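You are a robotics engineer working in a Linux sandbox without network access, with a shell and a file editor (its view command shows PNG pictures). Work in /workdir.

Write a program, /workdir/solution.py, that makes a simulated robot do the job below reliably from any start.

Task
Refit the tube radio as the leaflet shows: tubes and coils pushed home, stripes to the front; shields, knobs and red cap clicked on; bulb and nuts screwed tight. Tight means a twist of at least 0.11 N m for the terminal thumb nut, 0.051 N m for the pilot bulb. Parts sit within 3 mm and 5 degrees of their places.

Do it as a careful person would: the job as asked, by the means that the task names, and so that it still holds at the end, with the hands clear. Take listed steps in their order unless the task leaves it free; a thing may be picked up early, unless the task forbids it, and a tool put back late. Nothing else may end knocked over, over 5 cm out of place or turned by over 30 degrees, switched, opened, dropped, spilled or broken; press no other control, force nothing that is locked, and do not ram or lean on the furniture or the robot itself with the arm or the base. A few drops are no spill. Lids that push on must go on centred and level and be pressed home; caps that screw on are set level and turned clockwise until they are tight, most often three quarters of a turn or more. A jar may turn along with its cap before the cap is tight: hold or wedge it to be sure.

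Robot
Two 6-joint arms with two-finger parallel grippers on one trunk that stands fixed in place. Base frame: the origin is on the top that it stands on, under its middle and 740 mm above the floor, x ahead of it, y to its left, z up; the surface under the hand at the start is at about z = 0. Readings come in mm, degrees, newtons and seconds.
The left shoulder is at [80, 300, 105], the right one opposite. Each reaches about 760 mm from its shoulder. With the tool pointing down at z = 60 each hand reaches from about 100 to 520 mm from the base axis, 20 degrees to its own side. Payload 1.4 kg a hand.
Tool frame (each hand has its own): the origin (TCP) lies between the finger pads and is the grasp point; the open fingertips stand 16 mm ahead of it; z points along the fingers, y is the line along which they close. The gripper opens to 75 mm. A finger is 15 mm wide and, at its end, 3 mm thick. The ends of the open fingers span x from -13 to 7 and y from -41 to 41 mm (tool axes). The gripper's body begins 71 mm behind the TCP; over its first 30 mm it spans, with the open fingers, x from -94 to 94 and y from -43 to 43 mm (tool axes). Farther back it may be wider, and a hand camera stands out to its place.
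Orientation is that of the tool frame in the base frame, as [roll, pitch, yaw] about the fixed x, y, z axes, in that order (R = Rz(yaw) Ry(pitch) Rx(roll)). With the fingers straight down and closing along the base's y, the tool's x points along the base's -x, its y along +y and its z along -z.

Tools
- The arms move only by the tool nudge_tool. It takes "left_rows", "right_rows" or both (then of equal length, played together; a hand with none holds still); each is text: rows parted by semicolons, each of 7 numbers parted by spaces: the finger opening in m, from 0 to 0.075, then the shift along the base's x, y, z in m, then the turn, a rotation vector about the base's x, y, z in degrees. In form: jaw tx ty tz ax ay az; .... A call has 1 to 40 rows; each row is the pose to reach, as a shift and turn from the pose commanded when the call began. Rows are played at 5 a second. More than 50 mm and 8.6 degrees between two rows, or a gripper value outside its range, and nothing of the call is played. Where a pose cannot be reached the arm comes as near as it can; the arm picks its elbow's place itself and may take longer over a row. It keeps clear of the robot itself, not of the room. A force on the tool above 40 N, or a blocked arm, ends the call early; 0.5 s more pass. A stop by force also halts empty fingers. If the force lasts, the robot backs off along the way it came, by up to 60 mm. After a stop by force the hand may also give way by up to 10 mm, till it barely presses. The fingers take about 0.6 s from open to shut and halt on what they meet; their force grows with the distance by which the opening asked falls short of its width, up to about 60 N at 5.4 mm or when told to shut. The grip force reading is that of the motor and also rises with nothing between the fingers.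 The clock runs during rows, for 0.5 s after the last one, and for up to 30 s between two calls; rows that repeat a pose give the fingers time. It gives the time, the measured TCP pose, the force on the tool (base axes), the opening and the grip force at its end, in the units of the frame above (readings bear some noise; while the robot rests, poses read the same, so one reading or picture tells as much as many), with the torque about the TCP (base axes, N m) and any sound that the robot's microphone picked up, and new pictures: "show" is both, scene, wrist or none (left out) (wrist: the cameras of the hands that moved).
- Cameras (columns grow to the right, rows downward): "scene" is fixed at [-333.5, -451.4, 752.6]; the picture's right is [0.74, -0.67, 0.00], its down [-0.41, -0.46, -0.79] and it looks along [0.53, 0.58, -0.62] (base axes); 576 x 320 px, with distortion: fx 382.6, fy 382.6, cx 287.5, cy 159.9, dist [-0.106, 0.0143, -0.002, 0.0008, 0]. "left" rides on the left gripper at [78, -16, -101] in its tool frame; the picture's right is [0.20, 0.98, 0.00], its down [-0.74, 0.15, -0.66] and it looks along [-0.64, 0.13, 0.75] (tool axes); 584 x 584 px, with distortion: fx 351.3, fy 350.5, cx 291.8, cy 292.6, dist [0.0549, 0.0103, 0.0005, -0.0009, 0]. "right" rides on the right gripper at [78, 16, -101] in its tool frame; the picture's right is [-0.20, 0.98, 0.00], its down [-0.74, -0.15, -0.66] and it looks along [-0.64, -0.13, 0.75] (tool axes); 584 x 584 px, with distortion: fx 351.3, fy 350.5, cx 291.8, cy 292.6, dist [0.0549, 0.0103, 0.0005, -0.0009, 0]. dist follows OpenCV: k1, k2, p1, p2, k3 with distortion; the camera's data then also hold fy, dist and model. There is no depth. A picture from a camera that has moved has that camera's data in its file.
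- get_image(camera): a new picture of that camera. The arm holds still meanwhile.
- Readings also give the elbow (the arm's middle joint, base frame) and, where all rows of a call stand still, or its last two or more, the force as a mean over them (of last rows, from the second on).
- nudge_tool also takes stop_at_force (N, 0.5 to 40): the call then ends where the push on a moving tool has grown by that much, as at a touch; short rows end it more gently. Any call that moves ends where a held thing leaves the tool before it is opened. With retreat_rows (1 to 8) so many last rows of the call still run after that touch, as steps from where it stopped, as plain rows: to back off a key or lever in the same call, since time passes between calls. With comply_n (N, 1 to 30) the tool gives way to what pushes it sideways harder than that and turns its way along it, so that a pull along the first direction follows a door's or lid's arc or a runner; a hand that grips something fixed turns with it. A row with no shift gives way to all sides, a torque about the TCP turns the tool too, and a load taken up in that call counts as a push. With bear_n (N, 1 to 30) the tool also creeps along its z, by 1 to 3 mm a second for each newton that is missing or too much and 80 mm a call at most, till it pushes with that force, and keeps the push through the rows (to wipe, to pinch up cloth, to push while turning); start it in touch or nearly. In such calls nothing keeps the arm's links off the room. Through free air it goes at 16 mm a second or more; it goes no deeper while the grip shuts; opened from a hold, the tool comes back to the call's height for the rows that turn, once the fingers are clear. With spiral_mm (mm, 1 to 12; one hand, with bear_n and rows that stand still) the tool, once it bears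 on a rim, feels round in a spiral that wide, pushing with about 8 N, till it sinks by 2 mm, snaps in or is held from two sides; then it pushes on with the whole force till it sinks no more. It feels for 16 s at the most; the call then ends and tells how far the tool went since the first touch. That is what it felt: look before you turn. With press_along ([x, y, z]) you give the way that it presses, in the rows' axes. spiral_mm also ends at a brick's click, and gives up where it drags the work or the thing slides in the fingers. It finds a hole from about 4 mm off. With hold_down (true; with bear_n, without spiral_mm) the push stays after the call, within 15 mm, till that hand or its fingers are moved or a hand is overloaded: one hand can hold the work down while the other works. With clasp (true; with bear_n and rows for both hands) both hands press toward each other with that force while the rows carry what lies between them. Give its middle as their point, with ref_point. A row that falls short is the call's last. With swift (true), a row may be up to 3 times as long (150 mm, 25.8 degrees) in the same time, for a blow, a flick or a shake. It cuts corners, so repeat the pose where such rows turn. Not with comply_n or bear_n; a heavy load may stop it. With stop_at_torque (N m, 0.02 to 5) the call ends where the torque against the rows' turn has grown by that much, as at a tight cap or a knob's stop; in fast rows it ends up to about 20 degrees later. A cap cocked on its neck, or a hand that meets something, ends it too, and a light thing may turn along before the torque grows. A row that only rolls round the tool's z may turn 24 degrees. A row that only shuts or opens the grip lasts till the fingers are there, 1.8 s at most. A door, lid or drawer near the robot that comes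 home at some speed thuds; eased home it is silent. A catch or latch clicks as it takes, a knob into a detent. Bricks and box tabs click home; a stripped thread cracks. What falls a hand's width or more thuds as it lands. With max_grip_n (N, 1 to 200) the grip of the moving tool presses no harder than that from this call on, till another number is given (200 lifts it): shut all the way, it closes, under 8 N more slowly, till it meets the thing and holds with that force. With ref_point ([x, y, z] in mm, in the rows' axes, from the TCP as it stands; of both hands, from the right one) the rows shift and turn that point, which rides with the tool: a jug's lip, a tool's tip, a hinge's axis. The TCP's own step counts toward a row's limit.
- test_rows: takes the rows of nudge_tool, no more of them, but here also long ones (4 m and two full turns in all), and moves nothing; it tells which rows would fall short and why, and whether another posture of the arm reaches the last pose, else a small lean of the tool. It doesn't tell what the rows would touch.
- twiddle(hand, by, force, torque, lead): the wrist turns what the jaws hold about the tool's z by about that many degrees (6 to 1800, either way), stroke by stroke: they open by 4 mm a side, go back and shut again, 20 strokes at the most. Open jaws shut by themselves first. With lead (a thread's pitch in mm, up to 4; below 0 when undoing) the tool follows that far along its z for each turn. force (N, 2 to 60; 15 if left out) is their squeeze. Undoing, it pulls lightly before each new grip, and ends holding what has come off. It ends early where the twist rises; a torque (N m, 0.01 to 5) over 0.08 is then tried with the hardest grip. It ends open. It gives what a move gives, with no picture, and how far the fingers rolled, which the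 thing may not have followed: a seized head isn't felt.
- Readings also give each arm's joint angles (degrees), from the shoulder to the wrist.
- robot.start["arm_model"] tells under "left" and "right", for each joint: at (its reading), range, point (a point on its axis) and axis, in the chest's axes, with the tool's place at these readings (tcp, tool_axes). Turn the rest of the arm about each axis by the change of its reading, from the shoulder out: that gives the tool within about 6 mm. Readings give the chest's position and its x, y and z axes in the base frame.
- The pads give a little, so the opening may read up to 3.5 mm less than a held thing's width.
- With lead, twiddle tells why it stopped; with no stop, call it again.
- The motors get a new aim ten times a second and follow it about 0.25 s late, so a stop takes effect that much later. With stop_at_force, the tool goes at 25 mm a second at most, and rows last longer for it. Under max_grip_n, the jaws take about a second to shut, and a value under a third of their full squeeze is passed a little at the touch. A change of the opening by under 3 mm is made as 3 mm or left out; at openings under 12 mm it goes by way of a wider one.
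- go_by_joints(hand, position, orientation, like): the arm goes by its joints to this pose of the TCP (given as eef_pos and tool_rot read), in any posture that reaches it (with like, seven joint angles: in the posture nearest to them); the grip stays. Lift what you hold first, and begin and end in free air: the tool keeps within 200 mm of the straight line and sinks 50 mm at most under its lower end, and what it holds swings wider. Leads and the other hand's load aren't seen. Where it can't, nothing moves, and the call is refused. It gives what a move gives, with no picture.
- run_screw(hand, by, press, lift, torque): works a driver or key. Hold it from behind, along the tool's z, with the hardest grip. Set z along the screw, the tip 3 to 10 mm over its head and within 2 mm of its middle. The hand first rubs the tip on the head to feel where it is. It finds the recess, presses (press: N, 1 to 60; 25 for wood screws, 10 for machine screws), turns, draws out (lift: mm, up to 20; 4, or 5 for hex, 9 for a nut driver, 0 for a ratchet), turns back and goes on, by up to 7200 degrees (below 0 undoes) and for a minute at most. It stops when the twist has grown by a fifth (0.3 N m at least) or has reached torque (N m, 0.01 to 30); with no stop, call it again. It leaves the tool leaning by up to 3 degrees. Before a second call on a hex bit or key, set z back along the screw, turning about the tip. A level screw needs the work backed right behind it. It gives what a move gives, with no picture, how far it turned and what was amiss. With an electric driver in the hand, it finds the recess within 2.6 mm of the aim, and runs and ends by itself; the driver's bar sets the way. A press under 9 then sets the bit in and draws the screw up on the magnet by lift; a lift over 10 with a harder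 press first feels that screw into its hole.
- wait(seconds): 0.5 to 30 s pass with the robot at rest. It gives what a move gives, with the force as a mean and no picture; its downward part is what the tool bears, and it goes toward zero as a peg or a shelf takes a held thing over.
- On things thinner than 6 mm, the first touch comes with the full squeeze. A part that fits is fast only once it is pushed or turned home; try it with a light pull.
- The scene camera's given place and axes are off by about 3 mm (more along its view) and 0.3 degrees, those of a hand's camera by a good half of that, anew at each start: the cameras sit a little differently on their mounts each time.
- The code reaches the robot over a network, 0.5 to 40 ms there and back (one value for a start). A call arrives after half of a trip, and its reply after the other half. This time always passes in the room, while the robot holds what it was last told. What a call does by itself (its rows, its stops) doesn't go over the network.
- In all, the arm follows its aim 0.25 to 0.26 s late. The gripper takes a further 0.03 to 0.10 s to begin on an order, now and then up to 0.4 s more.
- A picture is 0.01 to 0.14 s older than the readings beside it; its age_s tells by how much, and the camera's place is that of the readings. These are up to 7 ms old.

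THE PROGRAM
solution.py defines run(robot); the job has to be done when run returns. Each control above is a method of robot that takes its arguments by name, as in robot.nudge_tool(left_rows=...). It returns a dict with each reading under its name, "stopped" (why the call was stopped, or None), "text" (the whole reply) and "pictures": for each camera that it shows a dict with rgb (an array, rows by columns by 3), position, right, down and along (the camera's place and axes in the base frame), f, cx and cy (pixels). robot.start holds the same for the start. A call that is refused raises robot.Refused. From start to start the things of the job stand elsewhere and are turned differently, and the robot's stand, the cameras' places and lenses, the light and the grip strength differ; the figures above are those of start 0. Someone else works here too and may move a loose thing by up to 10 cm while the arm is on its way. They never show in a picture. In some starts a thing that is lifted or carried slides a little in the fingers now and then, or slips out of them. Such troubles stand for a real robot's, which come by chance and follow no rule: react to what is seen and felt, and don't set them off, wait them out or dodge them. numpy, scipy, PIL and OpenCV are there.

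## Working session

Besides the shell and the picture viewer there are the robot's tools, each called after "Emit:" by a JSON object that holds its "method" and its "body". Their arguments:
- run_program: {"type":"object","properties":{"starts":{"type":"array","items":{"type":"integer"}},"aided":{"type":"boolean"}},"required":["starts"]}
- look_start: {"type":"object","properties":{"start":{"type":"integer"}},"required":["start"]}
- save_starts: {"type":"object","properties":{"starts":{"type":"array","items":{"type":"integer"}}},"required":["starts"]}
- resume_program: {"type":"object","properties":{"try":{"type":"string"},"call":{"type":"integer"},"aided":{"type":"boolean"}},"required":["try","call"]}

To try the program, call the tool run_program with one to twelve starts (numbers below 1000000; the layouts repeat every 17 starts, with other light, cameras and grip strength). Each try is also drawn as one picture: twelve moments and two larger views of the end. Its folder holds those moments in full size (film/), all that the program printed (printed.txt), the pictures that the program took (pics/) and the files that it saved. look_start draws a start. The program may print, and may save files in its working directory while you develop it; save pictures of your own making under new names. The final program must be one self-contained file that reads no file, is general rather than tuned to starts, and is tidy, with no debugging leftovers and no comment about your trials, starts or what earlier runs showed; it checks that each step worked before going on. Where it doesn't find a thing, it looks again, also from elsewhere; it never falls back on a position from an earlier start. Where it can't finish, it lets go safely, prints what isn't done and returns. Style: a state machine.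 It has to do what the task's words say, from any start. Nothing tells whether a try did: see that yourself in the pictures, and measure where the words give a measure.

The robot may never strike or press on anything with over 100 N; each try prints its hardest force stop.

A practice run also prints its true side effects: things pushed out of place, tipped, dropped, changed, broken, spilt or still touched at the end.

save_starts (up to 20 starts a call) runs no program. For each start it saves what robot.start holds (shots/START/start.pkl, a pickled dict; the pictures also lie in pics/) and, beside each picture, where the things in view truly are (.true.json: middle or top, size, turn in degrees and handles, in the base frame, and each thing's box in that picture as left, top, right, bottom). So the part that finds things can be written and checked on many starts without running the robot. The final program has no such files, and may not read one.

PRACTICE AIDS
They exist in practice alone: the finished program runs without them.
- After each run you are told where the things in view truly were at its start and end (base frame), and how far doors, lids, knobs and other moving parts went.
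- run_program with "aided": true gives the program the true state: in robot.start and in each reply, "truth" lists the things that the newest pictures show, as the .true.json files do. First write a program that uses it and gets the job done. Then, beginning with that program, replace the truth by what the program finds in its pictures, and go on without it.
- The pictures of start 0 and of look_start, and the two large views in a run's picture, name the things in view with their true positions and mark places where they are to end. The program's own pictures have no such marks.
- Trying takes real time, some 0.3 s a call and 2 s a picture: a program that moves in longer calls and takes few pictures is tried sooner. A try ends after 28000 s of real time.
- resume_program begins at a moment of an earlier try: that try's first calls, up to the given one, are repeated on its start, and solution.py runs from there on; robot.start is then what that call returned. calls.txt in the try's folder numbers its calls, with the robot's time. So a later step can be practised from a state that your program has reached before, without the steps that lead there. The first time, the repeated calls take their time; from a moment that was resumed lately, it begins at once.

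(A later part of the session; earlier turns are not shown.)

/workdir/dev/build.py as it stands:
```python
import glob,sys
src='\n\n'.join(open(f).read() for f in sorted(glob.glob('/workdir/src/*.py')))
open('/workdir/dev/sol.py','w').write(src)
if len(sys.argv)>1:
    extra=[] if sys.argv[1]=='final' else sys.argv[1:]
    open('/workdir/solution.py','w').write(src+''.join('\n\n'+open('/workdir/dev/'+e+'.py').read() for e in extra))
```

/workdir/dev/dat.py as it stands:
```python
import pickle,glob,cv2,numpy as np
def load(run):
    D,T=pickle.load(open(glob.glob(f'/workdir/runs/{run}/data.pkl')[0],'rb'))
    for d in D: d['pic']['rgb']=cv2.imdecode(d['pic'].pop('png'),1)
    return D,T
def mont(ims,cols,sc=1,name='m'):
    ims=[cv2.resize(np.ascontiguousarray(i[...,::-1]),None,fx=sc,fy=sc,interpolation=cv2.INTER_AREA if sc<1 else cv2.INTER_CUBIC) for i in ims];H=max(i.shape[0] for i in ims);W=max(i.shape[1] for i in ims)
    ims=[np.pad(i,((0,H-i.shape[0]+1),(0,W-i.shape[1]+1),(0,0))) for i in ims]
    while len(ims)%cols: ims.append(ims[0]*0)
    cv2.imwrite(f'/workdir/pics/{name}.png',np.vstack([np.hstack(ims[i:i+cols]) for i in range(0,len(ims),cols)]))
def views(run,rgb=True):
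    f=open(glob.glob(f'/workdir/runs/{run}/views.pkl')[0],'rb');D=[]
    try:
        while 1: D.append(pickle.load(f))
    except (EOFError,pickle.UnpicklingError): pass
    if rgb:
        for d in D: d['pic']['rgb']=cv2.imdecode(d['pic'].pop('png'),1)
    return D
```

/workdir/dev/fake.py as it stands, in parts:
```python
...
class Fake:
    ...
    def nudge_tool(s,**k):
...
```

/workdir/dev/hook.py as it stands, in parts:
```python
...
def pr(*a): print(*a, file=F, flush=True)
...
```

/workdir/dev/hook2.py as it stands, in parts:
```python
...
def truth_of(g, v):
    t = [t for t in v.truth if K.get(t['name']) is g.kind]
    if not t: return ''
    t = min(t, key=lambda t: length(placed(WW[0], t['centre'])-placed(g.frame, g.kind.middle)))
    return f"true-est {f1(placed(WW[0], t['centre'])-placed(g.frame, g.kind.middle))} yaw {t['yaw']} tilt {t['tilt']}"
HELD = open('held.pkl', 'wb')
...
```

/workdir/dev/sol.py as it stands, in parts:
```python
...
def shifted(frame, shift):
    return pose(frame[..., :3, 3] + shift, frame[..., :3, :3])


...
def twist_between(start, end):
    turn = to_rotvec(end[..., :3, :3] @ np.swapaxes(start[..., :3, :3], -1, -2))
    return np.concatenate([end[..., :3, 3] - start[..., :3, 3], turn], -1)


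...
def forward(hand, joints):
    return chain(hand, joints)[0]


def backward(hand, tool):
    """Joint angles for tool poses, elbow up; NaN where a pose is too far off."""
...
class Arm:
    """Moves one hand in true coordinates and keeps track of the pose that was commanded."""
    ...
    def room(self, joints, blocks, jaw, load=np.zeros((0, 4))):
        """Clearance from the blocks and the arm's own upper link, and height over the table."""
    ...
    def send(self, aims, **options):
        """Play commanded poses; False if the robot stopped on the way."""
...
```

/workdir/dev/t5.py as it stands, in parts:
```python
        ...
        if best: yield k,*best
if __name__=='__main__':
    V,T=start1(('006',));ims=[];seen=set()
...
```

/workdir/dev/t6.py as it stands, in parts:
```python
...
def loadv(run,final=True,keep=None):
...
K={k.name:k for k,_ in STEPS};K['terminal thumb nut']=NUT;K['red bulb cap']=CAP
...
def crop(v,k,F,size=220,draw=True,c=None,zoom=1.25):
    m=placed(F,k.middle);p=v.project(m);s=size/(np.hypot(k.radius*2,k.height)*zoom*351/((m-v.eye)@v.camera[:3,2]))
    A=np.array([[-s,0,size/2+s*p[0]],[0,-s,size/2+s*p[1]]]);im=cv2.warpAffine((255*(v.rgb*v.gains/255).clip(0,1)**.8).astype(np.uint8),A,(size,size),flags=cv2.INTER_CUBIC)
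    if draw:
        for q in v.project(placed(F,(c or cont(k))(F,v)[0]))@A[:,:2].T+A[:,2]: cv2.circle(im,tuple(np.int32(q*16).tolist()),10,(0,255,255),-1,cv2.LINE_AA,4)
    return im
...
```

```bash
cd /workdir; cut -c1-130 runs/017_start18/log.txt | sed 's/true-est/T/' | grep -v -E "push (3|8|12) "
```

```text
thumb nut 133 0.1 left pitch 0 [82. 465.  7.] -> [206. 190. 56.] True
  refit 30 [0.5 0.4 0. 0. 0. 0. ] 0.61 False
  close [-0.9 -0. -0.1 -0.  0. -0.3] 20.3 trim [-0.1 -0.9 -0.9]
  meas 32 [-0.4 0.2 -0.3 -0.  0.1 -0. ] 0.34/14 T [0.2 -0.6 0.1] yaw -76.0 tilt 0
  meas 33 [-0.2 0.3 -0.1 -0.  0.8 -0. ] 0.51/22 T [0.5 -0.5 -0.3] yaw -130.0 tilt 1
  plate [-0.1 -0.1 0.1 -0. -0. -0. ]
  meas 34 [0.3 -0.  0.1 0.  1.1 0. ] 0.55/23 T [0.9 0.1 -0.8] yaw -130.0 tilt 1
  plate [-0.1 -0.5 0.3 -0. -0.1 -0.1]
  line [-0.2 0.1 0.5] trim [-0.4 -0.6 -0.4] 161
   push 5 [-0.1 0.6 6.1 0.2 0.1] [-1.8 0.2 1.6] 
   push 1 [0.  0.5 6.3 0.3 -0.1] [1.1 -0.2 -0.1] 
  stroke -112 128 -112 240 level 5.0 0.55 [0.08, 0.04, 0.06] None 
  stroke -112 128 -112 479 level 4.7 0.48 [-0.08, 0.11, 0.07] None 
  stroke -112 128 -112 719 level 3.9 0.45 [-0.02, 0.03, -0.02] None 
  stroke -112 128 -112 959 level 3.3 0.58 [0.11, 0.2, 0.1] None 
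  stroke -112 128 -112 1199 level 2.7 0.40 [0.09, 0.1, 0.09] None 
  stroke -112 128 -112 1439 level 2.1 0.42 [0.02, 0.02, 0.05] None 
  stroke -112 128 -112 1679 level 1.6 0.40 [0.03, 0.09, 0.05] None 
  stroke -112 128 -112 1919 level 1.3 0.41 [-0.02, 0.02, 0.02] None 
  stroke -112 128 -112 2158 level 1.1 0.42 [-0.03, 0.02, 0.09] None 
  stroke -112 128 -19 2305 level -0.1 0.40 [0.0, 0.05, 0.01] stopped in row 20 (left hand): the torque grew by the amount asked; t
  stroke -112 128 112 2322 level -0.5 0.41 [-0.05, 0.07, -0.12] stopped in row 4 (left hand): the torque grew by the amount asked;
  END [('[335. 241. -56.]', 67.0, 0), ('[0. 0. 0.]', -129.0, 0)]
pilot bulb 87 8.3 right pitch -30 [234. -144.   7.3] -> [206. -60. 52.] True
  refit 47 [-0.2 -3.1 -0.  0. -0. -2.7] 0.76 False
  close [1.7 -0. -0.8 0.2 -0. -0.3] 13.3 trim [-1.1 0.3 0.3]
  meas 49 [0.3 0.2 0.2 -0.  0.3 0. ] 0.94/17 T [1.9 4.5 1.3] yaw 153.0 tilt 90
  meas 50 [0.3 -0.1 0.1 0.  0.2 -0. ] 0.75/13 T [0.9 -1.6 -4.8] yaw -48.0 tilt 14
  plate [0.9 0.1 0. -0.2 -0.1 -0. ]
  meas 51 [0. -0. -0. 0. 0. -0.] 0.79/13 T [0.6 -1.8 -3.9] yaw -48.0 tilt 14
  plate [0.8 0.2 0.2 -0.2 -0.1 -0. ]
  line [0.4 -0.8 -0.8] trim [-0. -2.2 -3.4] 398
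   push 5 [-1.6 0.7 7.4 1.1 0.6] [-3. -1.6 3.5] 
   push 11 [-1.2 0.5 6.7 1.4 0.3] [-0.6 1.3 11.3] 
   push 14 [-0.8 0.4 1.8 1.  0.2] [0.9 -0.2 11.6] 
  meas 52 [-0.1 0.1 -0. -0. -0.1 0. ] 0.32/6 T [1.8 -2.6 0.7] yaw -37.0 tilt 0
  plate [0.3 0.4 0.5 -0. -0.1 -0. ]
  line [-0.2 0.1 -0.3] trim [-0. -1.7 -2.3] 410
   feel 1 [-0.1 0.6 6.5]
   push 5 [0. 0.1 3.1 0.6 0.3] [-0.3 1.4 4.6] 
   push 1 [-1.1 1.6 3.9 1.1 0.6] [-1.8 2.1 -1.7] 
pilot bulb 422 0.2 right pitch 0 [206.2 -59.6 71.4] -> [206.3 -59.6 56.4] True
  refit 53 [0. 0. 0. 0. 0. 0.] 0.42 False
  close [-0.8 -0.  0.8 -0.  0.1 -0.2] 13.5 trim [-0.7 -0.3 0. ]
   push 1 [-1.  0.5 3.7 0.1 0.3] [0.7 0. 1.8] 
  stroke -96 128 -96 224 level 5.5 0.82 [-0.03, -0.06, 0.08] None 
  stroke -96 128 -96 447 level 5.3 0.68 [-0.14, -0.09, 0.06] None 
  stroke -96 128 -96 671 level 3.1 0.78 [-0.09, 0.0, 0.07] None 
  stroke -96 128 -96 894 level 2.3 0.74 [0.01, -0.03, 0.04] None 
  stroke -96 128 -69 1092 level 1.1 0.74 [-0.05, -0.01, -0.07] stopped in row 27 (right hand): the torque grew by the amount asked
  stroke -96 128 124 1096 level 0.3 0.73 [-0.04, 0.02, -0.06] stopped in row 3 (right hand): the torque grew by the amount asked; 
  END [('[0. 0. 0.]', -33.0, 0)]
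red cap 539 7.6 right pitch -42 [343. -410.  13.3] -> [206. -60. 50.] True
  refit 62 [-1.2 -0.2 -0. -0.  0. -0.2] 0.74 False
  close [-0.7 -0.  0.9 -0.2 0.2 0.2] 26.3 trim [0.7 -1. -0.4]
  meas 64 [-1.1 -0.1 -0.6 0.  0.2 -0. ] 0.33/16 T [-1.1 0.1 -1.8] yaw -2.0 tilt 90
  meas 65 [1.1 0.2 1. 0. 0.6 0. ] 0.50/23 T [-2.1 0.5 0.1] yaw -60.0 tilt 1
  plate [2. -0.2 0.2 -0.1 -0.3 -0.3]
  line [0.6 -0.1 0.8] trim [0.7 -0.6 -1.6] 563
  meas 66 [0.8 -0.2 0.9 0.1 2.1 0.1] 0.66/32 T [-0.7 0.  0.1] yaw -60.0 tilt 1
  plate [1.1 0.4 0.1 -0.3 -0.1 0. ]
  line [-0.5 -0.4 0.2] trim [0.8 -1.1 -1.1] 573
   push 5 [0.3 -1.5 0.5 -0.9 -0.6] [-0.2 1.6 1. ] 
   push 1 [-1.3 -0.  0.7 0.4 -0.2] [-1.1 0.6 -0.6] 
red cap 369 0.1 left pitch 12 [207. -59.6 70.3] -> [207.1 -59.6 50.8] True
  refit 67 [0. 0. 0. 0. 0. 0.] 0.38 False
  close [-2.4 0. -0.2 0.  0.  0.2] 26.0 trim [-2.6 0.2 -2. ]
   push 16 [-2.2 2.2 -2.  0.6 0.6] [-1.  2.9 15.2] 
   push 20 [-2.9 2.8 -4.4 0.8 0.8] [1.5 -1.7 20.5] snap
   push 1 [-0.1 -0.2 -0.9 0.1 0. ] [-0.2 0.5 0.9] snap
  meas 69 [-0.3 -0.1 0.1 0. -0.1 -0. ] 0.48/29 T [1.3 1.8 1.4] yaw -59.0 tilt 0
  plate [0. -0.8 0.7 -0.2 -0. -0. ]
  END [('[0. 0. 0.5]', -59.0, 0)]
power tube 614 0.2 left pitch 12 [335. 340.  61.5] -> [340. 143. 50.] True
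  refit 71 [0.6 -0.9 0.  0.  0. -0.5] 0.55 True
  close [-0.6 -0.  1.6 -0.1 0.2 -0.3] 39.3 trim [-1.  0.5 -0.4]
  meas 73 [-0.6 0.3 0.1 -0.3 -0.6 0.1] 0.52/86 T [-0.7 0.5 1.1] yaw -97.0 tilt 1
  meas 74 [-0.  0.3 0. -0.5 -0.1 -0.8] 0.40/66 T [-0.1 0.9 1.2] yaw -90.0 tilt 1
  plate [-0.6 -0.3 0.  0.1 -0. -0. ]
  meas 75 [-1.2 0.2 -0. -0.4 -0.9 -0.1] 0.41/67 T [0.1 1.8 0.1] yaw -90.0 tilt 1
  plate [-0.7 -0.3 0.1 0.1 -0.2 -0. ]
  line [0.3 -0.3 0.3] trim [-0.1 0.2 0.1] 641
   push 5 [2.5 -0.6 8. -0.1 0.2] [-0.2 0.4 2.2] snap
   push 16 [1.  0.2 -2.7 0.2 0.2] [-0.2 0.2 13. ] snap
   push 1 [2.3 -1.3 -0.8 -0.3 -0.4] [-0.2 0.8 1.4] snap
  meas 76 [-0.5 -0.5 -0.1 0.9 -0.4 1.4] 0.46/74 T [-0.3 1.6 1. ] yaw -90.0 tilt 1
  plate [-0.4 -0.5 -0.2 0.1 -0.1 0. ]
  END [('[1. 0. 0.5]', -90.0, 1)]
power tube 657 0.6 left pitch 12 [351. 479.  61.5] -> [340. 218. 50.] True
  refit 78 [ 0.1  0.2  0.  -0.  -0. -130. ] 0.64 False
power tube 662 7.0 left pitch 48 [351.1 479.2 61.5] -> [140. 620. 14.] False
  refit 79 [-4.9 1.6 0.  0.  0.  3. ] 0.3 False
  close [-1.2 -0.  1.3 -0.3 0.2 -0.3] 40.0 trim [-0.8 0.6 -1.3]
  meas 81 [-0.4  1.3  0.5 -95.9 -1.1 -86. ] 0.29/32 T [3.1 -3.  0.3] yaw -97.0 tilt 0
  meas 82 [-3.1 -0.3 2.2 1.4 -2.  1.3] 0.64/92 T [1.9 -0. -0.6] yaw -52.0 tilt 1
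  line [-0.2 0.3 -1.3] trim [0. 0. 0.] 682
power tube 688 0.0 left pitch 12 [140. 620.  55.5] -> [340. 218. 50.] True
  refit 83 [-1.6 -0.9 0.  0.  0.  0.8] 0.52 True
  close [-0.2 -0.  0.5 -0.1 0.5 -0.3] 39.5 trim [-1.  0.3 -1.7]
  meas 85 [-2.3 -0.7 0.  0.8 -1.5 0.9] 0.51/83 T [0.5 -0.5 -0.6] yaw -50.0 tilt 1
  meas 86 [0.2 -0.  0.1 0.1 0.2 -0.1] 0.57/92 T [0.7 0.7 -0.9] yaw -90.0 tilt 1
  plate [-0.8 -0.5 0.4 -0.1 0.1 -0.1]
  meas 87 [-0.5 0.1 0.3 -0. -0.3 -0. ] 0.54/87 T [0.5 0.7 0. ] yaw -90.0 tilt 2
  plate [-0.4 -0.4 0.3 -0.1 0.1 -0.1]
  line [-0.1 0.1 0. ] trim [-0.6 0.6 1.2] 716
   push 5 [1.2 0.4 9.2 -0.  0.1] [-0.6 -0.9 2.9] snap
   push 16 [-0.1 1.7 -1.4 0.3 0.6] [1. -0.7 11.9] snap
   push 1 [1.3 0.4 0.1 0. -0.2] [-1.4 -0.7 0.1] snap
  meas 88 [-1.1 -0.6 0.  0.7 -0.9 2. ] 0.47/76 T [-0.1 0.3 0. ] yaw -90.0 tilt 1
  plate [-0.4 -0.  0. -0.  0.1 0. ]
  END [('[1. 0. 0.5]', -90.0, 1), ('[1. -75.  0.5]', -90.0, 1)]
```

```bash
cd /workdir && cut -c1-130 runs/017_start19/log.txt | sed 's/true-est/T/' | grep -v -E "push (3|8|12|11|20) |plate"
```

```text
pilot bulb 82 8.4 right pitch -30 [223. -152.   7.3] -> [242. -12. 52.] True
  refit 30 [-1.6 -2.4 -0. -0. -0. -1.2] 0.72 False
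  close [1.3 -0.  0. -0.1 0.  0.2] 13.2 trim [-0.7 -0.4 -1. ]
  meas 32 [-0.3 0.1 -0. -0. -0.4 0. ] 0.94/16 T [2.8 2.8 0.9] yaw 125.0 tilt 90
  meas 33 [0.3 -0.2 0.1 0.1 0.2 0. ] 0.82/14 T [2. -1.9 -3.8] yaw -50.0 tilt 14
  meas 34 [0.1 0.4 0.1 -0.1 0.3 0. ] 0.80/14 T [1.7 -1.2 -3.4] yaw -50.0 tilt 14
  line [2.3 -0.2 0.4] trim [2. -2.9 -1.9] 160
   push 5 [0.3 0.8 8. 0.8 0.1] [-2.2 1.7 4.3] 
   push 14 [1.3 0.5 6.3 1. -0.6] [1.  0.4 14.4] 
  meas 35 [0.2 0.1 0.1 -0.  0.5 0. ] 0.81/15 T [0.9 -0.1 -5.3] yaw -32.0 tilt 0
  line [-0.3 -0.8 3.2] trim [2.5 -9.9 14. ] 177
   feel 1 [-0.9 2.  9.6]
   push 5 [-0.2 1.1 8.5 0.4 -0.5] [-0.9 8.4 -2.5] 
   push 14 [1.8 1.  6.9 0.4 -1.2] [-1.2 5.9 6.1] 
  meas 36 [-1.9 0.3 -0.8 -0.1 -1.8 0. ] 0.87/15 T [1.2 -1.8 -4.8] yaw -34.0 tilt 1
  line [1.5 -1. -0.6] trim [0.1 -1.9 -2.5] 198
   feel 2 [-1.4 3. 13.4]
   push 5 [0.7 0.9 12.4 1.  0.2] [1.2 -0.3 4.5] 
   push 14 [1.8 0.8 10.8 1.1 -0.8] [-1.2 -1.5 14. ] 
  meas 37 [-0. 0. 0. 0. 0. 0.] 0.81/14 T [0.2 -0.9 -4.3] yaw -33.0 tilt 3
  line [0. 0.2 0.4] trim [0.3 -1.6 -2.6] 216
   push 5 [2.2 -0.2 7.8 0.5 -0.8] [3.9 2. 6.1] 
   push 14 [2.8 -0.7 6.1 0.4 -1.2] [-1.8 -0.6 13.1] 
  meas 38 [-0.5 -0. -0.2 0. -0.4 0. ] 0.84/14 T [-0.1 1. -4.9] yaw -34.0 tilt 0
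  line [-0. -0.2 0.5] trim [-1.1 0.4 -1.6] 234
   feel 2 [0.3 2.4 8.5]
   push 5 [1.  1.6 7.7 0.4 -0.5] [0.1 0.2 4.6] 
   push 14 [2.2 1.2 6.  0.6 -1.3] [-0.3 -0.2 14.1] 
  meas 39 [0.1 -0.  0.1 0.  0.2 0. ] 0.76/13 T [-1.4 0.8 -4. ] yaw -33.0 tilt 1
  line [0.2 0. 1.4] trim [0.1 -1.1 -0.4] 257
   feel 3 [-0.  1.9 8.7]
   push 5 [0.8 1.  7.1 0.3 -0.3] [-3.7 -0.4 2.3] 
   push 14 [1.4 0.5 5.5 0.5 -1. ] [-1.5 0. 13.2] 
  meas 40 [-0.4 0.2 -0.2 -0. -0.3 0. ] 0.76/13 T [0.3 -0.2 -4.5] yaw -34.0 tilt 1
  line [0.8 -0.1 0.4] trim [1.5 -1.5 -1.6] 282
   feel 4 [1.1 0.8 8.4]
   push 5 [2.3 -0.3 7.3 0.5 -0.2] [0.2 0.4 5.6] 
   push 14 [3. -0.5 5.7 0.6 -0.8] [-0.7 0. 13.5] 
  meas 41 [-0.2 -0.2 -0.  0.1 -0.4 0. ] 0.82/14 T [-0.7 -0.3 -4.4] yaw -34.0 tilt 0
  line [-0. -0. 0.] trim [0.  0.2 -0.8] 309
   feel 5 [0.4 1.1 8.2]
   push 5 [0.8 0.1 7.2 0.3 -0.2] [4.2 2.7 5. ] 
   push 14 [1.1 0.3 5.1 0.4 -0.9] [-0.9 -0.4 12. ] 
TROUBLE Trouble('the pilot bulb does not go into its place')
red cap 334 7.4 right pitch 75 [196. -273.  13.3] -> [242. -12. 50.] True
  refit 42 [-1. -1.5 0.  0. -0. -1.1] 0.68 False
  close [-0.7 0. -0.4 -0.1 -0.1 -0. ] 26.1 trim [0.5 -0.5 -0.6]
  meas 44 [-0.2 0.2 0.5 -0. -1.5 0.1] 0.58/23 T [0.7 0.6 0.8] yaw 49.0 tilt 90
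  meas 45 [0.1 -0.2 -0.1 0. -0.2 -0.1] 0.63/26 T [0.5 -0.4 -0.3] yaw -100.0 tilt 1
  line [0.4 0.4 -0.5] trim [0.9 -1.9 -1.2] 359
  meas 46 [0. -0.2 -0.  0. -0.2 -0.1] 0.51/22 T [0.3 0.3 -0.1] yaw -100.0 tilt 0
  line [-0.2 0.2 -0.1] trim [0.3 -0.9 -0.5] 368
   push 5 [1. -1.5 5. -0.6 -0.2] [2.2 5. 0.3] 
   push 1 [0.9 -0.7 2.4 -0.2 -0.3] [-1.3 0.8 -2. ] 
red cap 132 0.0 left pitch 12 [241.8 -12.  72.6] -> [241.8 -12.1 53.1] True
  refit 47 [0. 0. 0. 0. 0. 0.] 0.31 False
  close [-0.4 -0.  0.8 -0. -0. -0.1] 25.7 trim [-0.5 0.4 -0.9]
   push 16 [1.2 3.  0.1 0.7 -1. ] [0.7 -1. 16.5] 
   push 24 [-0.2 6. -2.5 1.9 -0.6] [-2.9 -0.5 22.6] 
   push 28 [-0.7 6. -6.1 2. -0.8] [-1. -1.2 27.2] 
   push 32 [-0.8 6.2 -7.4 1.7 -1. ] [-3. -1.4 31.9] 
   push 1 [0.1 0.5 2.1 -0.1 -0.3] [-1.2 0.9 0.1] 
  meas 49 [0.5 -0.1 0.  0.1 1.5 -0. ] 0.79/53 T [0. 0.8 0.5] yaw -103.0 tilt 1
  END [('[0. 0. 2.5]', -97.0, 1)]
large knob 417 4.2 left pitch 6 [150. 268. 10.] -> [242. 112. 53.] True
  refit 51 [-1.5 0.7 0.  0.  0.  0. ] 0.82 False
TROUBLE Trouble('the fingers do not get round the large knob')
yellow coil 382 14.5 right pitch 110 [477. -277.  16.9] -> [156.4 -160.7  16. ] False
  refit 52 [-8.7  2.4  0. 175.4 -7.8  7.4] 0.46 False
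yellow coil 442 14.7 right pitch 110 [468.2 -276.4  16.9] -> [156.4 -160.7  16. ] False
  refit 53 [0.1 -0.7 0. -4.  0.3 1.1] 0.52 False
  close [0.6 0. -0.2 0.2 0.4 -0.1] 32.0 trim [0.1 -0.9 -1.7]
  meas 55 [1. -0.2 -1.4 0.  2.1 -0.1] 0.47/67 T [11.5 -0.7 0.5] yaw -88.0 tilt 88
  meas 56 [0.4 -0. -0.7 -0.1 0.6 -0.2] 0.55/78 T [2.7 11.5 -0.1] yaw -11.0 tilt 91
  line [-0.2 -0.6 0.8] trim [0.7 -0.8 -1.1] 464
yellow coil 455 7.0 left pitch -42 [160. -140.  16.9] -> [80. 620. 14.] False
  refit 57 [0. 0. 0. 0. 0. 0.] 0.0 False
TROUBLE Trouble('the fingers do not get round the yellow coil')
slim tube 491 0.3 left pitch 18 [227. 425. 50.] -> [308. 66. 50.] True
  refit 58 [0.2 0.1 0. 0. 0. 1.6] 0.58 True
TROUBLE Trouble('the fingers do not get round the slim tube')
tube shield 473 13.3 right pitch -90 [316. -121.  20.] -> [172.9 -239.6  20. ] False
  refit 59 [-2.7 3.2 0. -0. -0. -3.3] 0.4 False
  close [-3.3 -0. -0.4 -0.1 -0.2 -0. ] 38.0 trim [1. -1.8 -2.7]
  meas 61 [0.3 0.9 2.6 -0.  2. -0.3] 0.47/36 T [4.4 -4.5 0.5] yaw -142.0 tilt 90
  meas 62 [0.1 -0.2 0.5 0.  0.4 0.1] 0.48/37 T [2. -6.3 0.9] yaw -164.0 tilt 91
  line [0.4 0.1 -1. ] trim [0.2 -0.8 -0.6] 542
tube shield 548 6.3 right pitch 54 [180. -280.  20.] -> [308. 66. 50.] True
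  refit 63 [2.  0.1 0.  0.  0. -5. ] 0.32 False
  close [-0.6 0.  0.1 0. -0.  0. ] 38.0 trim [-0.1 -0.2 -1.2]
  meas 65 [-2.7 -0.4 3.  0.2 -3.1 -0.2] 0.26/32 T [1. -3.8 2.1] yaw -177.0 tilt 90
  meas 66 [-1.3 -0.4 1.  0.2 -1.1 -0.2] 0.63/78 T [-1.8 0.5 3.6] yaw -165.0 tilt 4
  line [0.4 -0.2 -0.8] trim [0.4 0.1 2.3] 579
  meas 67 [-2. -0.6 0.6 0.4 -1. -0.5] 0.64/78 T [-4.8 2.  1.5] yaw -165.0 tilt 4
  line [-0.9 -0.6 -1.7] trim [1.2 -0.8 0.3] 589
   push 5 [0.1 -0.3 4.3 0.  0.1] [-0.5 0.7 5.2] 
   push 14 [-0.7 -0.7 2. -0.2 0. ] [-0.6 -2.3 11.5] 
  meas 68 [0.6 0.2 -1.  0.  1.2 -0. ] 0.64/78 T [-3.8 1.  2.6] yaw -165.0 tilt 5
  line [1. 0.2 2.3] trim [1. 0.4 1.5] 608
   feel 1 [0.6 1.7 5.6]
   push 5 [-1.8 0.9 4.7 0.  0.6] [-1.8 -1.8 3.1] 
   push 14 [-2.  0.3 2.3 0.  0.5] [-2.1 0.6 14.5] 
  meas 69 [0.1 0. -0.2 -0.  0.5 0. ] 0.67/82 T [-3.1 0.7 2.4] yaw -165.0 tilt 5
  line [-2.3 -2.3 -3.4] trim [1.6 -3. -1.3] 630
   feel 2 [2.5 -1.3 5.5]
   push 5 [1.8 -1.6 4.7 0.5 -0.1] [-0.8 -1.3 3.5] 
   push 14 [0.8 -1.7 2.4 0.5 -0. ] [-1.9 -4.5 11. ] 
  meas 70 [0.5 0.2 -0.8 -0.1 1.  0.2] 0.66/81 T [-2.6 -0.1 1.9] yaw -165.0 tilt 4
  line [0.1 -0.9 -2. ] trim [1.6 -0.3 -1.9] 655
   push 5 [0.7 1.7 4.6 0.4 -0. ] [-0.2 0.  5.8] 
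   push 14 [-0.5 1.5 2.3 0.6 -0. ] [-1.9 3.4 15.4] 
  meas 71 [0.1 0.  0. -0.1 0.3 0.1] 0.67/82 T [-3.2 0.  1.7] yaw -165.0 tilt 3
  line [-0.1 -0.3 0.2] trim [1.8 -0.3 -1. ] 669
   feel 2 [1.8 1.1 5.2]
   push 5 [1.2 0.9 4.2 0.4 0. ] [-0.4 0.  3.9] 
   push 14 [0.3 0.7 1.9 0.2 0.1] [-1.6 -2.9 11.3] 
  meas 72 [0.1 0.1 -0.1 -0.1 0.4 0.1] 0.67/82 T [-3.9 0.7 1.5] yaw -165.0 tilt 3
  line [0.5 -1.  0.2] trim [2.4 -0. -0.3] 693
   feel 3 [0.8 0.1 4.9]
   push 5 [0.1 0.2 4.3 0.1 0.1] [0.7 1.4 5.7] 
   push 14 [-0.2 -0.3 1.9 -0.  0.2] [-1.1 0. 13.9] 
  meas 73 [0.1 0.1 -0.2 -0.  0.4 0.1] 0.70/85 T [-3.1 0.  1.6] yaw -165.0 tilt 2
  line [0.2 -1.7 -4.1] trim [1.8 -0.7 -1.9] 720
   feel 4 [5.1 4.1 5.2]
   push 5 [3.5 3.9 4.6 1.3 -0.3] [-0.5 1.8 5.7] 
   push 14 [2.9 3.3 2.  1.1 -0.4] [-0.8 1. 13.7] 
  meas 74 [0.3 0.2 -0.4 -0.1 0.7 0.2] 0.68/84 T [-3.7 0.7 1.2] yaw -165.0 tilt 2
  line [-0.2 0.1 -0.3] trim [1.9 0.5 1.7] 744
   feel 5 [6.3 0.1 6.7]
   push 5 [3. -0.5 -1.4 -0.1 0.8] [1.2 -0.7 3. ] 
   push 16 [2. -0.5 -4.9 0.4 0.1] [-0.5 -1.1 14.3] 
   push 24 [0.3 -2.8 -9.4 -0.6 0.3] [-0.1 -1.6 22.8] snap
   push 1 [3.3 -0.3 -2.5 0. -0.5] [-0.9 -2.  0.9] snap
  meas 75 [1.5 0. -0.4 0.  0.9 -0. ] 0.56/47 T [-2.7 0.3 2.9] yaw -166.0 tilt 0
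  END [('[-20. -294. -71.]', -55.0, 90), ('[0. 0. 0.]', -166.0, 0)]
rectifier tube 512 0.8 left pitch 18 [289. 472. 63.] -> [376. 111. 50.] True
  refit 77 [-7.1  8.9  0.  -0.  -0. -173. ] 0.29 False
rectifier tube 788 7.2 left pitch 30 [281.9 480.9 63. ] -> [80. 620. 14.] False
  refit 78 [-2.6 -0.1 0.  0.  0. -2. ] 0.08 False
TROUBLE Trouble('the fingers do not get round the rectifier tube')
```

```bash
cd /workdir && for s in 22 25; do cut -c1-130 runs/017_start$s/log.txt | sed 's/true-est/T/' | grep -v -E "push (3|8|12|11|20|1|24|28) |plate|close|meas"; done; cat > dev/v1.py <<'E'
from t6 import *
def held(run):
    f=open(f'/workdir/runs/{run}/held.pkl','rb');H={}
    try:
        while 1: n,k,F=pickle.load(f);H[n]=K[k],F
    except EOFError: return H
if __name__=='__main__':
    ims=[];size=int(os.environ.get('S',260))
    for a in sys.argv[1:]:
        run,ns=a.split(':');run=run.replace('_','_start');ns=[int(n) for n in ns.split(',')];H=held(run)
        for v in loadv(run,False,lambda i,d:i in ns):
            if v.number in H and not os.environ.get('FULL'): im=crop(v,*H[v.number],size,zoom=float(os.environ.get('Z',1.5)))
            else: im=cv2.resize(v.rgb[::-1,::-1],(size,size),interpolation=cv2.INTER_AREA)
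            cv2.putText(im,f'{run[9:]}:{v.number}',(2,12),0,.45,(255,255,0));ims.append(im)
    mont(ims,int(os.environ.get('C',5)))
E
cd dev; python3 v1.py 017_18:32,34,49,51,64,66,73,75,78 017_19:36,52,55,65,68,58
```

```text
small knob 128 2.1 left pitch 30 [251. -240.  10.] -> [254. 298. 53.] True
  refit 30 [-0.1 -3.4 0.  0.  0.  0. ] 0.6 False
TROUBLE Trouble('the pose is out of reach')
blue coil 137 0.3 left pitch 18 [418. 14. 41.] -> [320. 116. 50.] True
  refit 31 [0.7 0.5 0.  0.  0. -0.1] 0.69 True
  line [0.7 -0.3 -0. ] trim [0.5 -1.5 0.4] 166
   push 5 [0.9 -0.  3.6 0.3 0.4] [-0.3 -0.8 -0.4] 
   push 16 [-0.1 0.1 -1.5 0.4 0.2] [-0.7 0.7 14.7] 
  END [('[0. 0. 0.]', -90.0, 0)]
slim tube 184 0.1 left pitch 12 [333. 537. 50.] -> [320. 326. 50.] True
  refit 38 [0.6 1.4 0.  0.  0. -1.1] 0.71 True
  line [1. 0.4 1.6] trim [0.9 -0.7 1.2] 215
   push 5 [0.1 -0.6 10.9 0.  0.2] [0.8 1.1 4.6] snap
   push 14 [-0.4 -0.2 10.1 0.1 0.3] [-0.3 -0.2 15.1] snap
  line [-0.8 0.2 -1.8] trim [0.6 0.5 -0.6] 231
   feel 1 [0.3 -1.1 11.5]
   push 5 [-0.2 -0.8 11.3 -0.4 0.1] [0.7 -0.5 5.5] snap
   push 14 [-0.5 -0.7 10.3 -0.3 0.3] [-2.2 -1.4 13.2] snap
  line [0.8 -0.2 0.9] trim [0.2 -0.2 1. ] 252
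   feel 2 [0.4 -0.7 11.3]
   push 5 [0. -0.6 10.9 -0.1 0.2] [-0.8 -1.4 4.6] snap
   push 14 [-0.6 -1.4 10.2 -0.3 0.1] [-0.2 -0.9 14. ] snap
  line [0.1 -0.3 0.1] trim [0.2 -0.2 1. ] 268
   push 5 [0.2 -1. 11.1 -0.3 -0.1] [0.9 0.1 4. ] snap
   push 14 [-0.3 -1. 10.4 -0.1 0.1] [0. -0.7 13.8] snap
  line [0.3 -0.3 -1.3] trim [0.  0.4 -0.4] 288
   feel 2 [1.2 1. 10.6]
   push 5 [0.9 0.8 10.1 0.1 -0.1] [2.8 -0.3 5.7] snap
   push 16 [0.2 1.1 1.9 0.2 -0.1] [0.7 0.7 14.7] 
  END [('[-24. 271. -30.]', -58.0, 0), ('[0. -1. 0.]', -90.0, 1)]
tube shield 312 12.3 left pitch -60 [482. 181. 20.] -> [120. 620.  0.] False
  refit 49 [0.  0.2 0. -0. -0.  0.6] 0.28 False
  line [-0.  0.2 -0.6] trim [0.4 -1.1 -0.3] 346
tube shield 351 0.2 left pitch 18 [120. 620. 41.] -> [320. 326. 50.] True
  refit 53 [-1.5 -0.5 0.  0.  0.  0. ] 0.16 False
  line [-0.3 -0.5 0.1] trim [1.6 -0.2 0.3] 375
  line [0.3 0. 0.3] trim [0.6 -0.9 0.9] 385
   push 5 [-0.9 0.4 0.9 0.1 0.6] [3.1 0.5 2.5] snap
   push 16 [-1.7 -0.2 -0.6 0.1 0.6] [1.5 0.4 16.2] 
  END [('[0. 0. 0.]', -169.0, 0), ('[-39. -460. -71.]', 83.0, 90)]
rectifier tube 402 0.8 left pitch 18 [374. 604. 63.] -> [388. 231. 50.] True
  refit 60 [0.6 0.4 0.  0.  0. -0.4] 0.71 True
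  line [0.9 0.1 -0.1] trim [1.8 -1.1 0.4] 431
   push 5 [0. -0.3 11.3 0.2 0.4] [-5.1 -0.1 1.3] snap
   push 16 [-0.8 0.2 0.6 0.3 0.8] [-0.1 -0.2 13.7] snap
  END [('[1. 0. 0.]', -90.0, 1)]
power tube 447 0.2 left pitch 18 [411. 544.  61.5] -> [388. 311. 50.] True
  refit 67 [0.4 1.  0.  0.  0. -0.5] 0.66 True
  line [-1.  0.7 0. ] trim [1.1 -0.5 0. ] 479
   push 5 [0.8 0.5 9.4 0.3 0.2] [1.5 0.4 4.1] snap
  END [('[-50. 352. -29.5]', -58.0, 0), ('[0. 0. 1.5]', -90.0, 0)]
red coil 136 2.3 left pitch 30 [333. -148.  41.] -> [332. 312. 50.] True
  refit 30 [-1.  0.9 0.  0.  0. -0.5] 0.72 True
TROUBLE Trouble('the fingers do not get round the red coil')
yellow coil 138 2.0 right pitch 30 [349. -205.  41.] -> [332. 172. 50.] True
  refit 31 [0.  0.1 0.  0.  0. -0.6] 0.68 True
  line [0.9 0.5 -1. ] trim [1.8 2.1 4.5] 188
   push 5 [-0.7 0.8 0.8 -1.3 1.1] [1.7 4.3 2.6] 
   push 16 [-2.8 -2.4 -3.9 -1.  1.2] [1.8 3. 15.6] 
TROUBLE Trouble('the pose is out of reach')
blue coil 216 0.6 right pitch 18 [316. -90. 41.] -> [332. 32. 50.] True
  refit 37 [0.2 0.4 0.  0.  0. -0.1] 0.73 True
  line [0.2 0.4 -0.7] trim [-0.1 2.7 0.5] 241
   push 5 [-0.6 0.8 13.6 -0.3 0.3] [-0.4 0.4 5.1] snap
   push 14 [-1.5 0. 12.2 -0.4 0.4] [-0.5 1.7 13.7] snap
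  line [-1.1 0.3 -2.2] trim [-0.7 1.3 0.5] 258
   feel 1 [2.2 0.1 10.8]
   push 5 [1.1 0.2 4.7 -0.4 0. ] [3.8 5. 4.5] snap
   push 16 [-2.1 -2.1 -1.9 -0.6 0.6] [0.2 0.2 15.1] snap
  END [('[0. 0. 0.]', -90.0, 0)]
slim tube 160 0.2 left pitch 18 [313. 455. 50.] -> [332. 242. 50.] True
  refit 45 [-0.3 0.2 0.  0.  0.  2.2] 0.53 True
  line [1.  0.5 -0.9] trim [1.4 -0.7 -0.1] 316
   push 5 [0.6 -0.1 10. -0.  0.2] [1.1 -1.2 4.6] 
   push 16 [-0.9 -1.5 2.2 -0.4 0.7] [-0.4 2.1 13.9] 
  END [('[-13. 283. -30.]', -95.0, 0), ('[0. 0. 0.]', -90.0, 1)]
tube shield 283 7.5 right pitch -42 [484. -90. 20.] -> [260. -80.  0.] False
  refit 52 [-0.4 -1.2 0. -0. -0.  3.6] 0.15 False
  line [-2.2  1.5 -14. ] trim [-10.  -0.4 -5. ] 366
tube shield 338 0.2 left pitch 18 [260. -80. 41.] -> [332. 242. 50.] True
  refit 56 [-3.5 1.7 0.  0.  0.  0. ] 0.2 False
TROUBLE Trouble('the fingers do not get round the tube shield')
rectifier tube 395 0.7 left pitch 18 [386. 483. 63.] -> [400. 147. 50.] True
  refit 57 [-0.2 0.3 0.  0.  0. -0.2] 0.7 True
  line [-0.2 0.2 -0.1] trim [1.8 -0.5 1.2] 423
   push 5 [-0.6 -1.7 10.7 -0.2 0.7] [0.6 -0.2 4.6] snap
   push 16 [-1.9 -1.5 -0. -0.3 1.3] [-1.3 1.4 12. ] snap
  END []
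power tube 440 0.2 left pitch 18 [379. 414.  61.5] -> [400. 227. 50.] True
  refit 64 [0.5 -0.7 0.  0.  0.  0.2] 0.68 True
  line [1.5 0.4 -0.8] trim [1.4 0.3 -0.1] 468
   push 5 [0.7 -0.8 8.8 -0.1 0.6] [2.7 0. 4. ] snap
   push 16 [-0.4 -2. -2. -0.7 0.9] [-0.5 -0.3 14.1] snap
  END [('[-8. 326. -29.5]', -95.0, 0), ('[0. 1. 0.5]', -90.0, 1)]
```

View /workdir/pics/m.png

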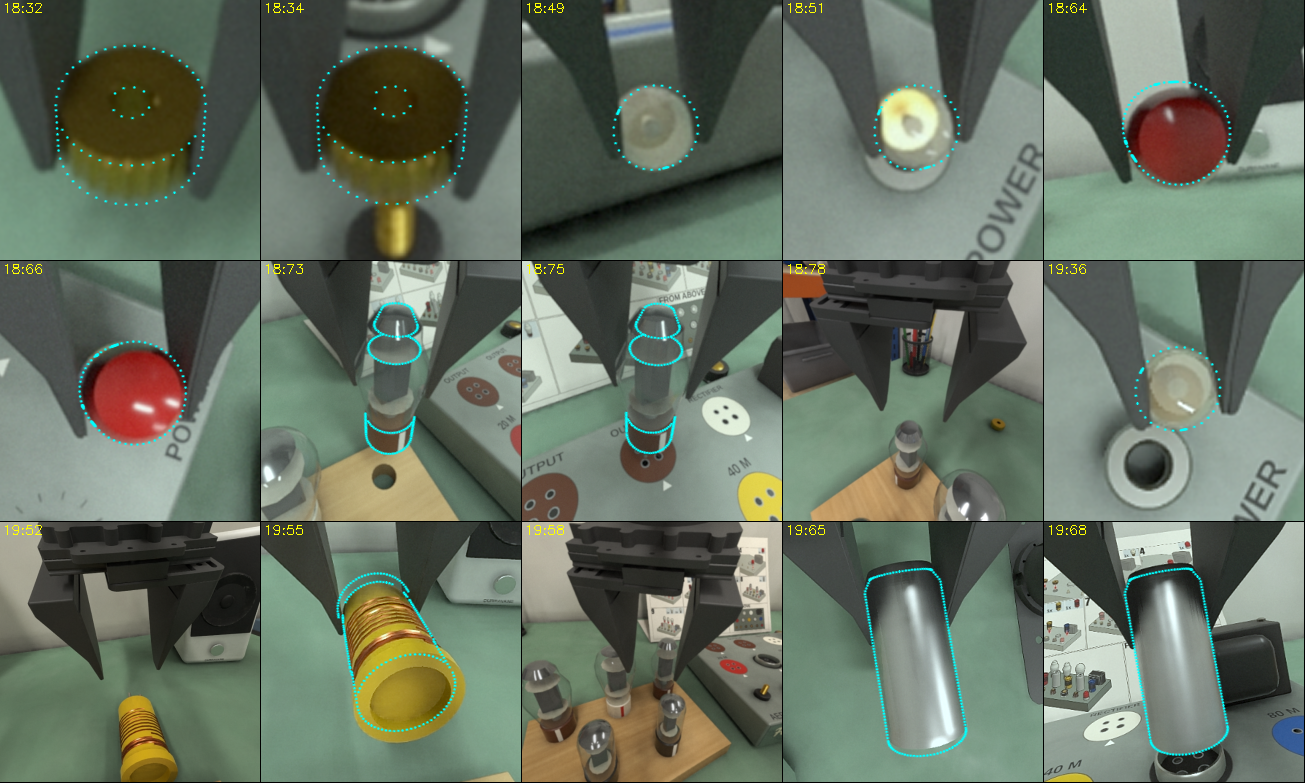

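View /workdir/runs/017_start19/film.png

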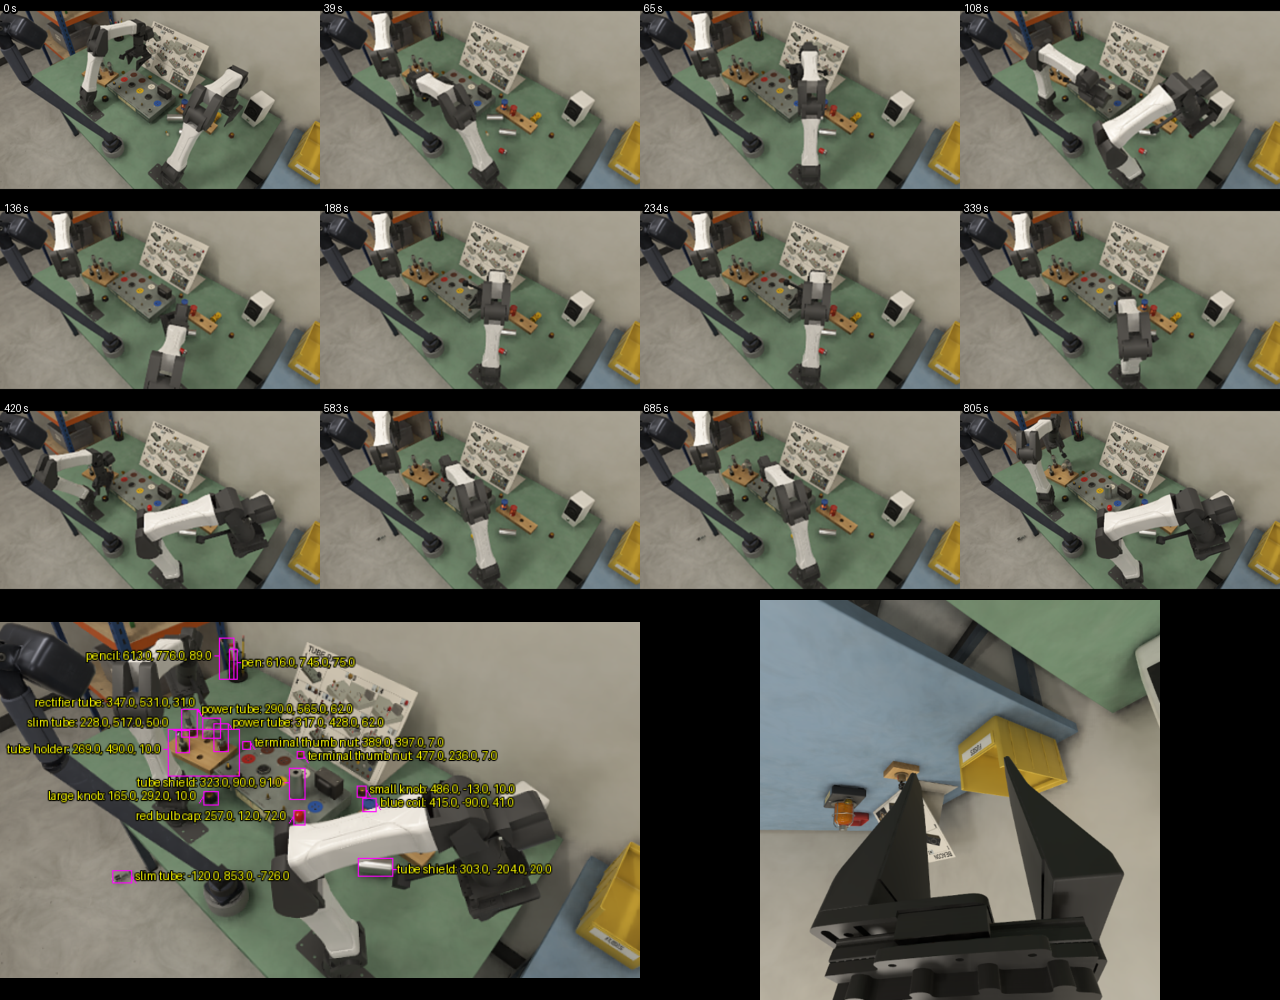

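```bash
cd /workdir/dev; FULL=1 S=330 C=4 python3 v1.py 017_19:51,57,77 017_22:30 017_25:30,31,55,56; ls ../runs/017_start19/film | head -30
```

```text
00_0s.png
01_39s.png
02_65s.png
03_108s.png
04_136s.png
05_188s.png
06_234s.png
07_339s.png
08_420s.png
09_583s.png
10_685s.png
11_805s.png
```

View /workdir/pics/m.png

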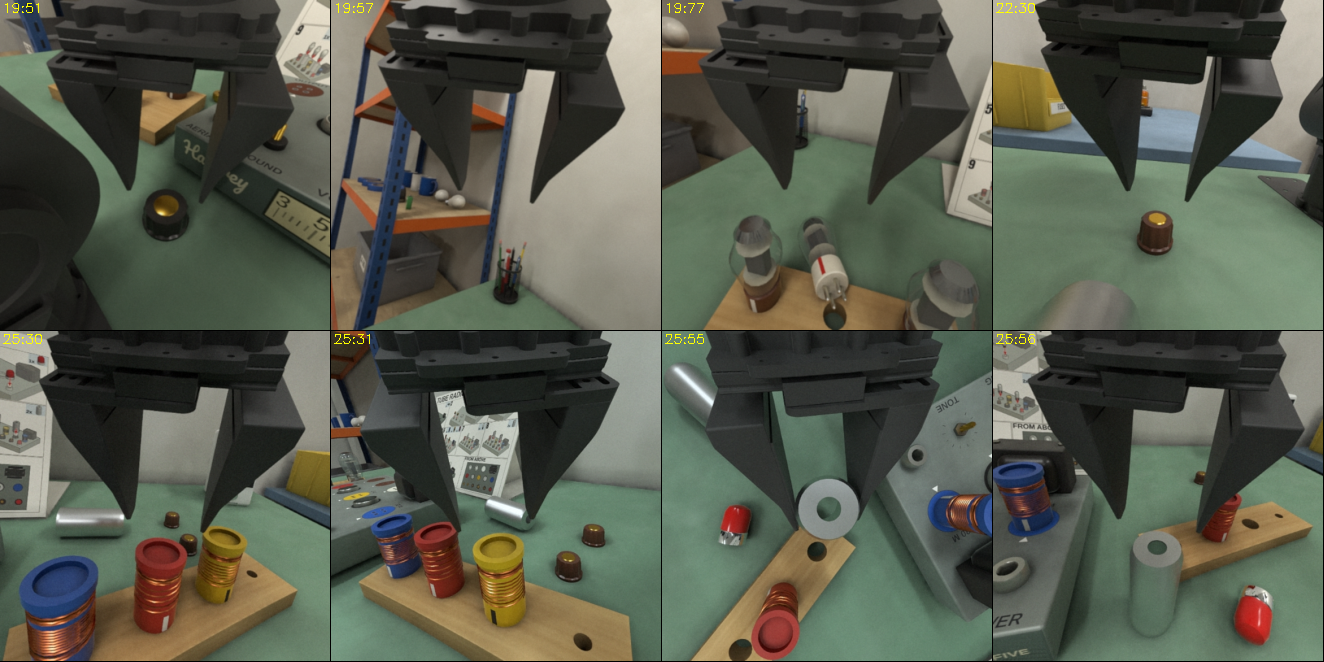

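```bash
cd /workdir; awk '$2>408 && $2<445' runs/017_start19/calls.txt | cut -c1-200 | head -30; awk '$2>465 && $2<500' runs/017_start19/calls.txt | cut -c1-200 | head -12; cd dev; python3 -c "
from t6 import *
for r,ns in (('017_start19',(51,57,58,77)),('017_start25',(30,31,55,56)),('017_start22',(30,))):
    D=views(r,False)
    for n in ns: print(r,n,D[n]['hand'],D[n]['joints'],D[n]['clock'])
"
```

```text
229 410.1 s nudge_tool
230 411.6 s nudge_tool
231 412.3 s nudge_tool
232 413.3 s nudge_tool
233 414.4 s nudge_tool
234 415.9 s nudge_tool
235 416.7 s nudge_tool
236 419.9 s nudge_tool
237 420.6 s nudge_tool
238 422.2 s nudge_tool
239 423.1 s nudge_tool
240 424.5 s nudge_tool
241 426.0 s nudge_tool
242 427.5 s nudge_tool
243 429.0 s nudge_tool
244 430.6 s nudge_tool
245 431.9 s nudge_tool
246 432.8 s nudge_tool
247 434.3 s nudge_tool
248 437.7 s nudge_tool
249 440.8 s nudge_tool
250 441.5 s nudge_tool
251 443.4 s nudge_tool
252 444.3 s nudge_tool
267 465.8 s nudge_tool
268 467.0 s nudge_tool
269 468.5 s nudge_tool
270 472.6 s nudge_tool
271 474.3 s nudge_tool
272 475.1 s nudge_tool
273 476.6 s nudge_tool
274 478.6 s nudge_tool
275 480.1 s nudge_tool
276 481.6 s nudge_tool
277 483.1 s nudge_tool
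278 484.6 s nudge_tool
017_start19 51 left [  6.9 -36.7  54.5 -24.2  -0.3  30.6] 420.6
017_start19 57 left [ 42.3 -19.9 -30.3  -2.4  -3.8  -0. ] 475.1
017_start19 58 left [ 45.   -7.2  18.4 -20.2 -19.5 -68.3] 495.0
017_start19 77 left [ 42.1   6.   -0.5 -24.7  -9.8 -25.1] 787.6
017_start25 30 left [-63.3  50.4 -54.6 -21.1  18.   32.4] 141.8
017_start25 31 right [ 10.7  -9.3  28.2 -42.   19.8  41. ] 164.1
017_start25 55 right [ 78.6   2.9  30.  -27.5 -41.2  78.9] 358.5
017_start25 56 left [-64.8  32.1 -26.8 -19.8  12.   40.3] 381.4
017_start22 30 left [-67.3  57.6 -55.3 -30.4 -17.9 -31.5] 133.8
```

```bash
cd /workdir; cat > dev/ex14.py <<'E'
def rows(a, aims): return ';'.join(' '.join(f'{v:.5f}' for v in (a.jaw/1000, *r)) for r in twist_between(a.aim, np.array(aims))/[1000, 1000, 1000, 1, 1, 1])
def run(robot):
    robot.start = robot.nudge_tool(left_rows='0.049 0 0 0 0 0 0', right_rows='0.049 0 0 0 0 0 0', show='both')
    a = Arm(robot, 'left'); T = a.aim
    for d in ((0, 0, -32), (-30, 0, -32), (-60, 0, 0), (0, 0, 30)):
        g = shifted(T, d); r = robot.test_rows(left_rows=rows(a, [g])); pr(d, backward('left', g), a.room(backward('left', g), [], 49), {k: v for k, v in r.items() if k != 'pictures'})
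    for z in (-8, -16, -24, -30, -10, 10):
        a.send([shifted(T, (0, 0, z))]); pr(z, twist_between(a.aim, a.read_pose), a.joints, a.force, {k: v for k, v in a.reply.items() if not k.startswith(('left', 'right', 'chest', 'clock', 'text', 'truth', 'pictures')) and v})
    pr(a.reply['text'][:300])
    for j in ((-63, 50, -54, -21, 18, 32), (-63, 56, -60, -21, 18, 32), (-63, 60, -66, -21, 18, 32), (-63, 64, -72, -21, 18, 32), (20, -20, -4, -3, 0, 0), (20, -20, -4, 0, 0, 0), (20, 0, 10, -10, 0, 117), (20, 0, 10, -10, 0, 121)):
        r = robot.test_rows(left_rows=rows(a, [forward('left', np.array(j, float))])); pr(j, r['text'])
E
python3 dev/build.py hook ex14
```

```text
(no output)
```

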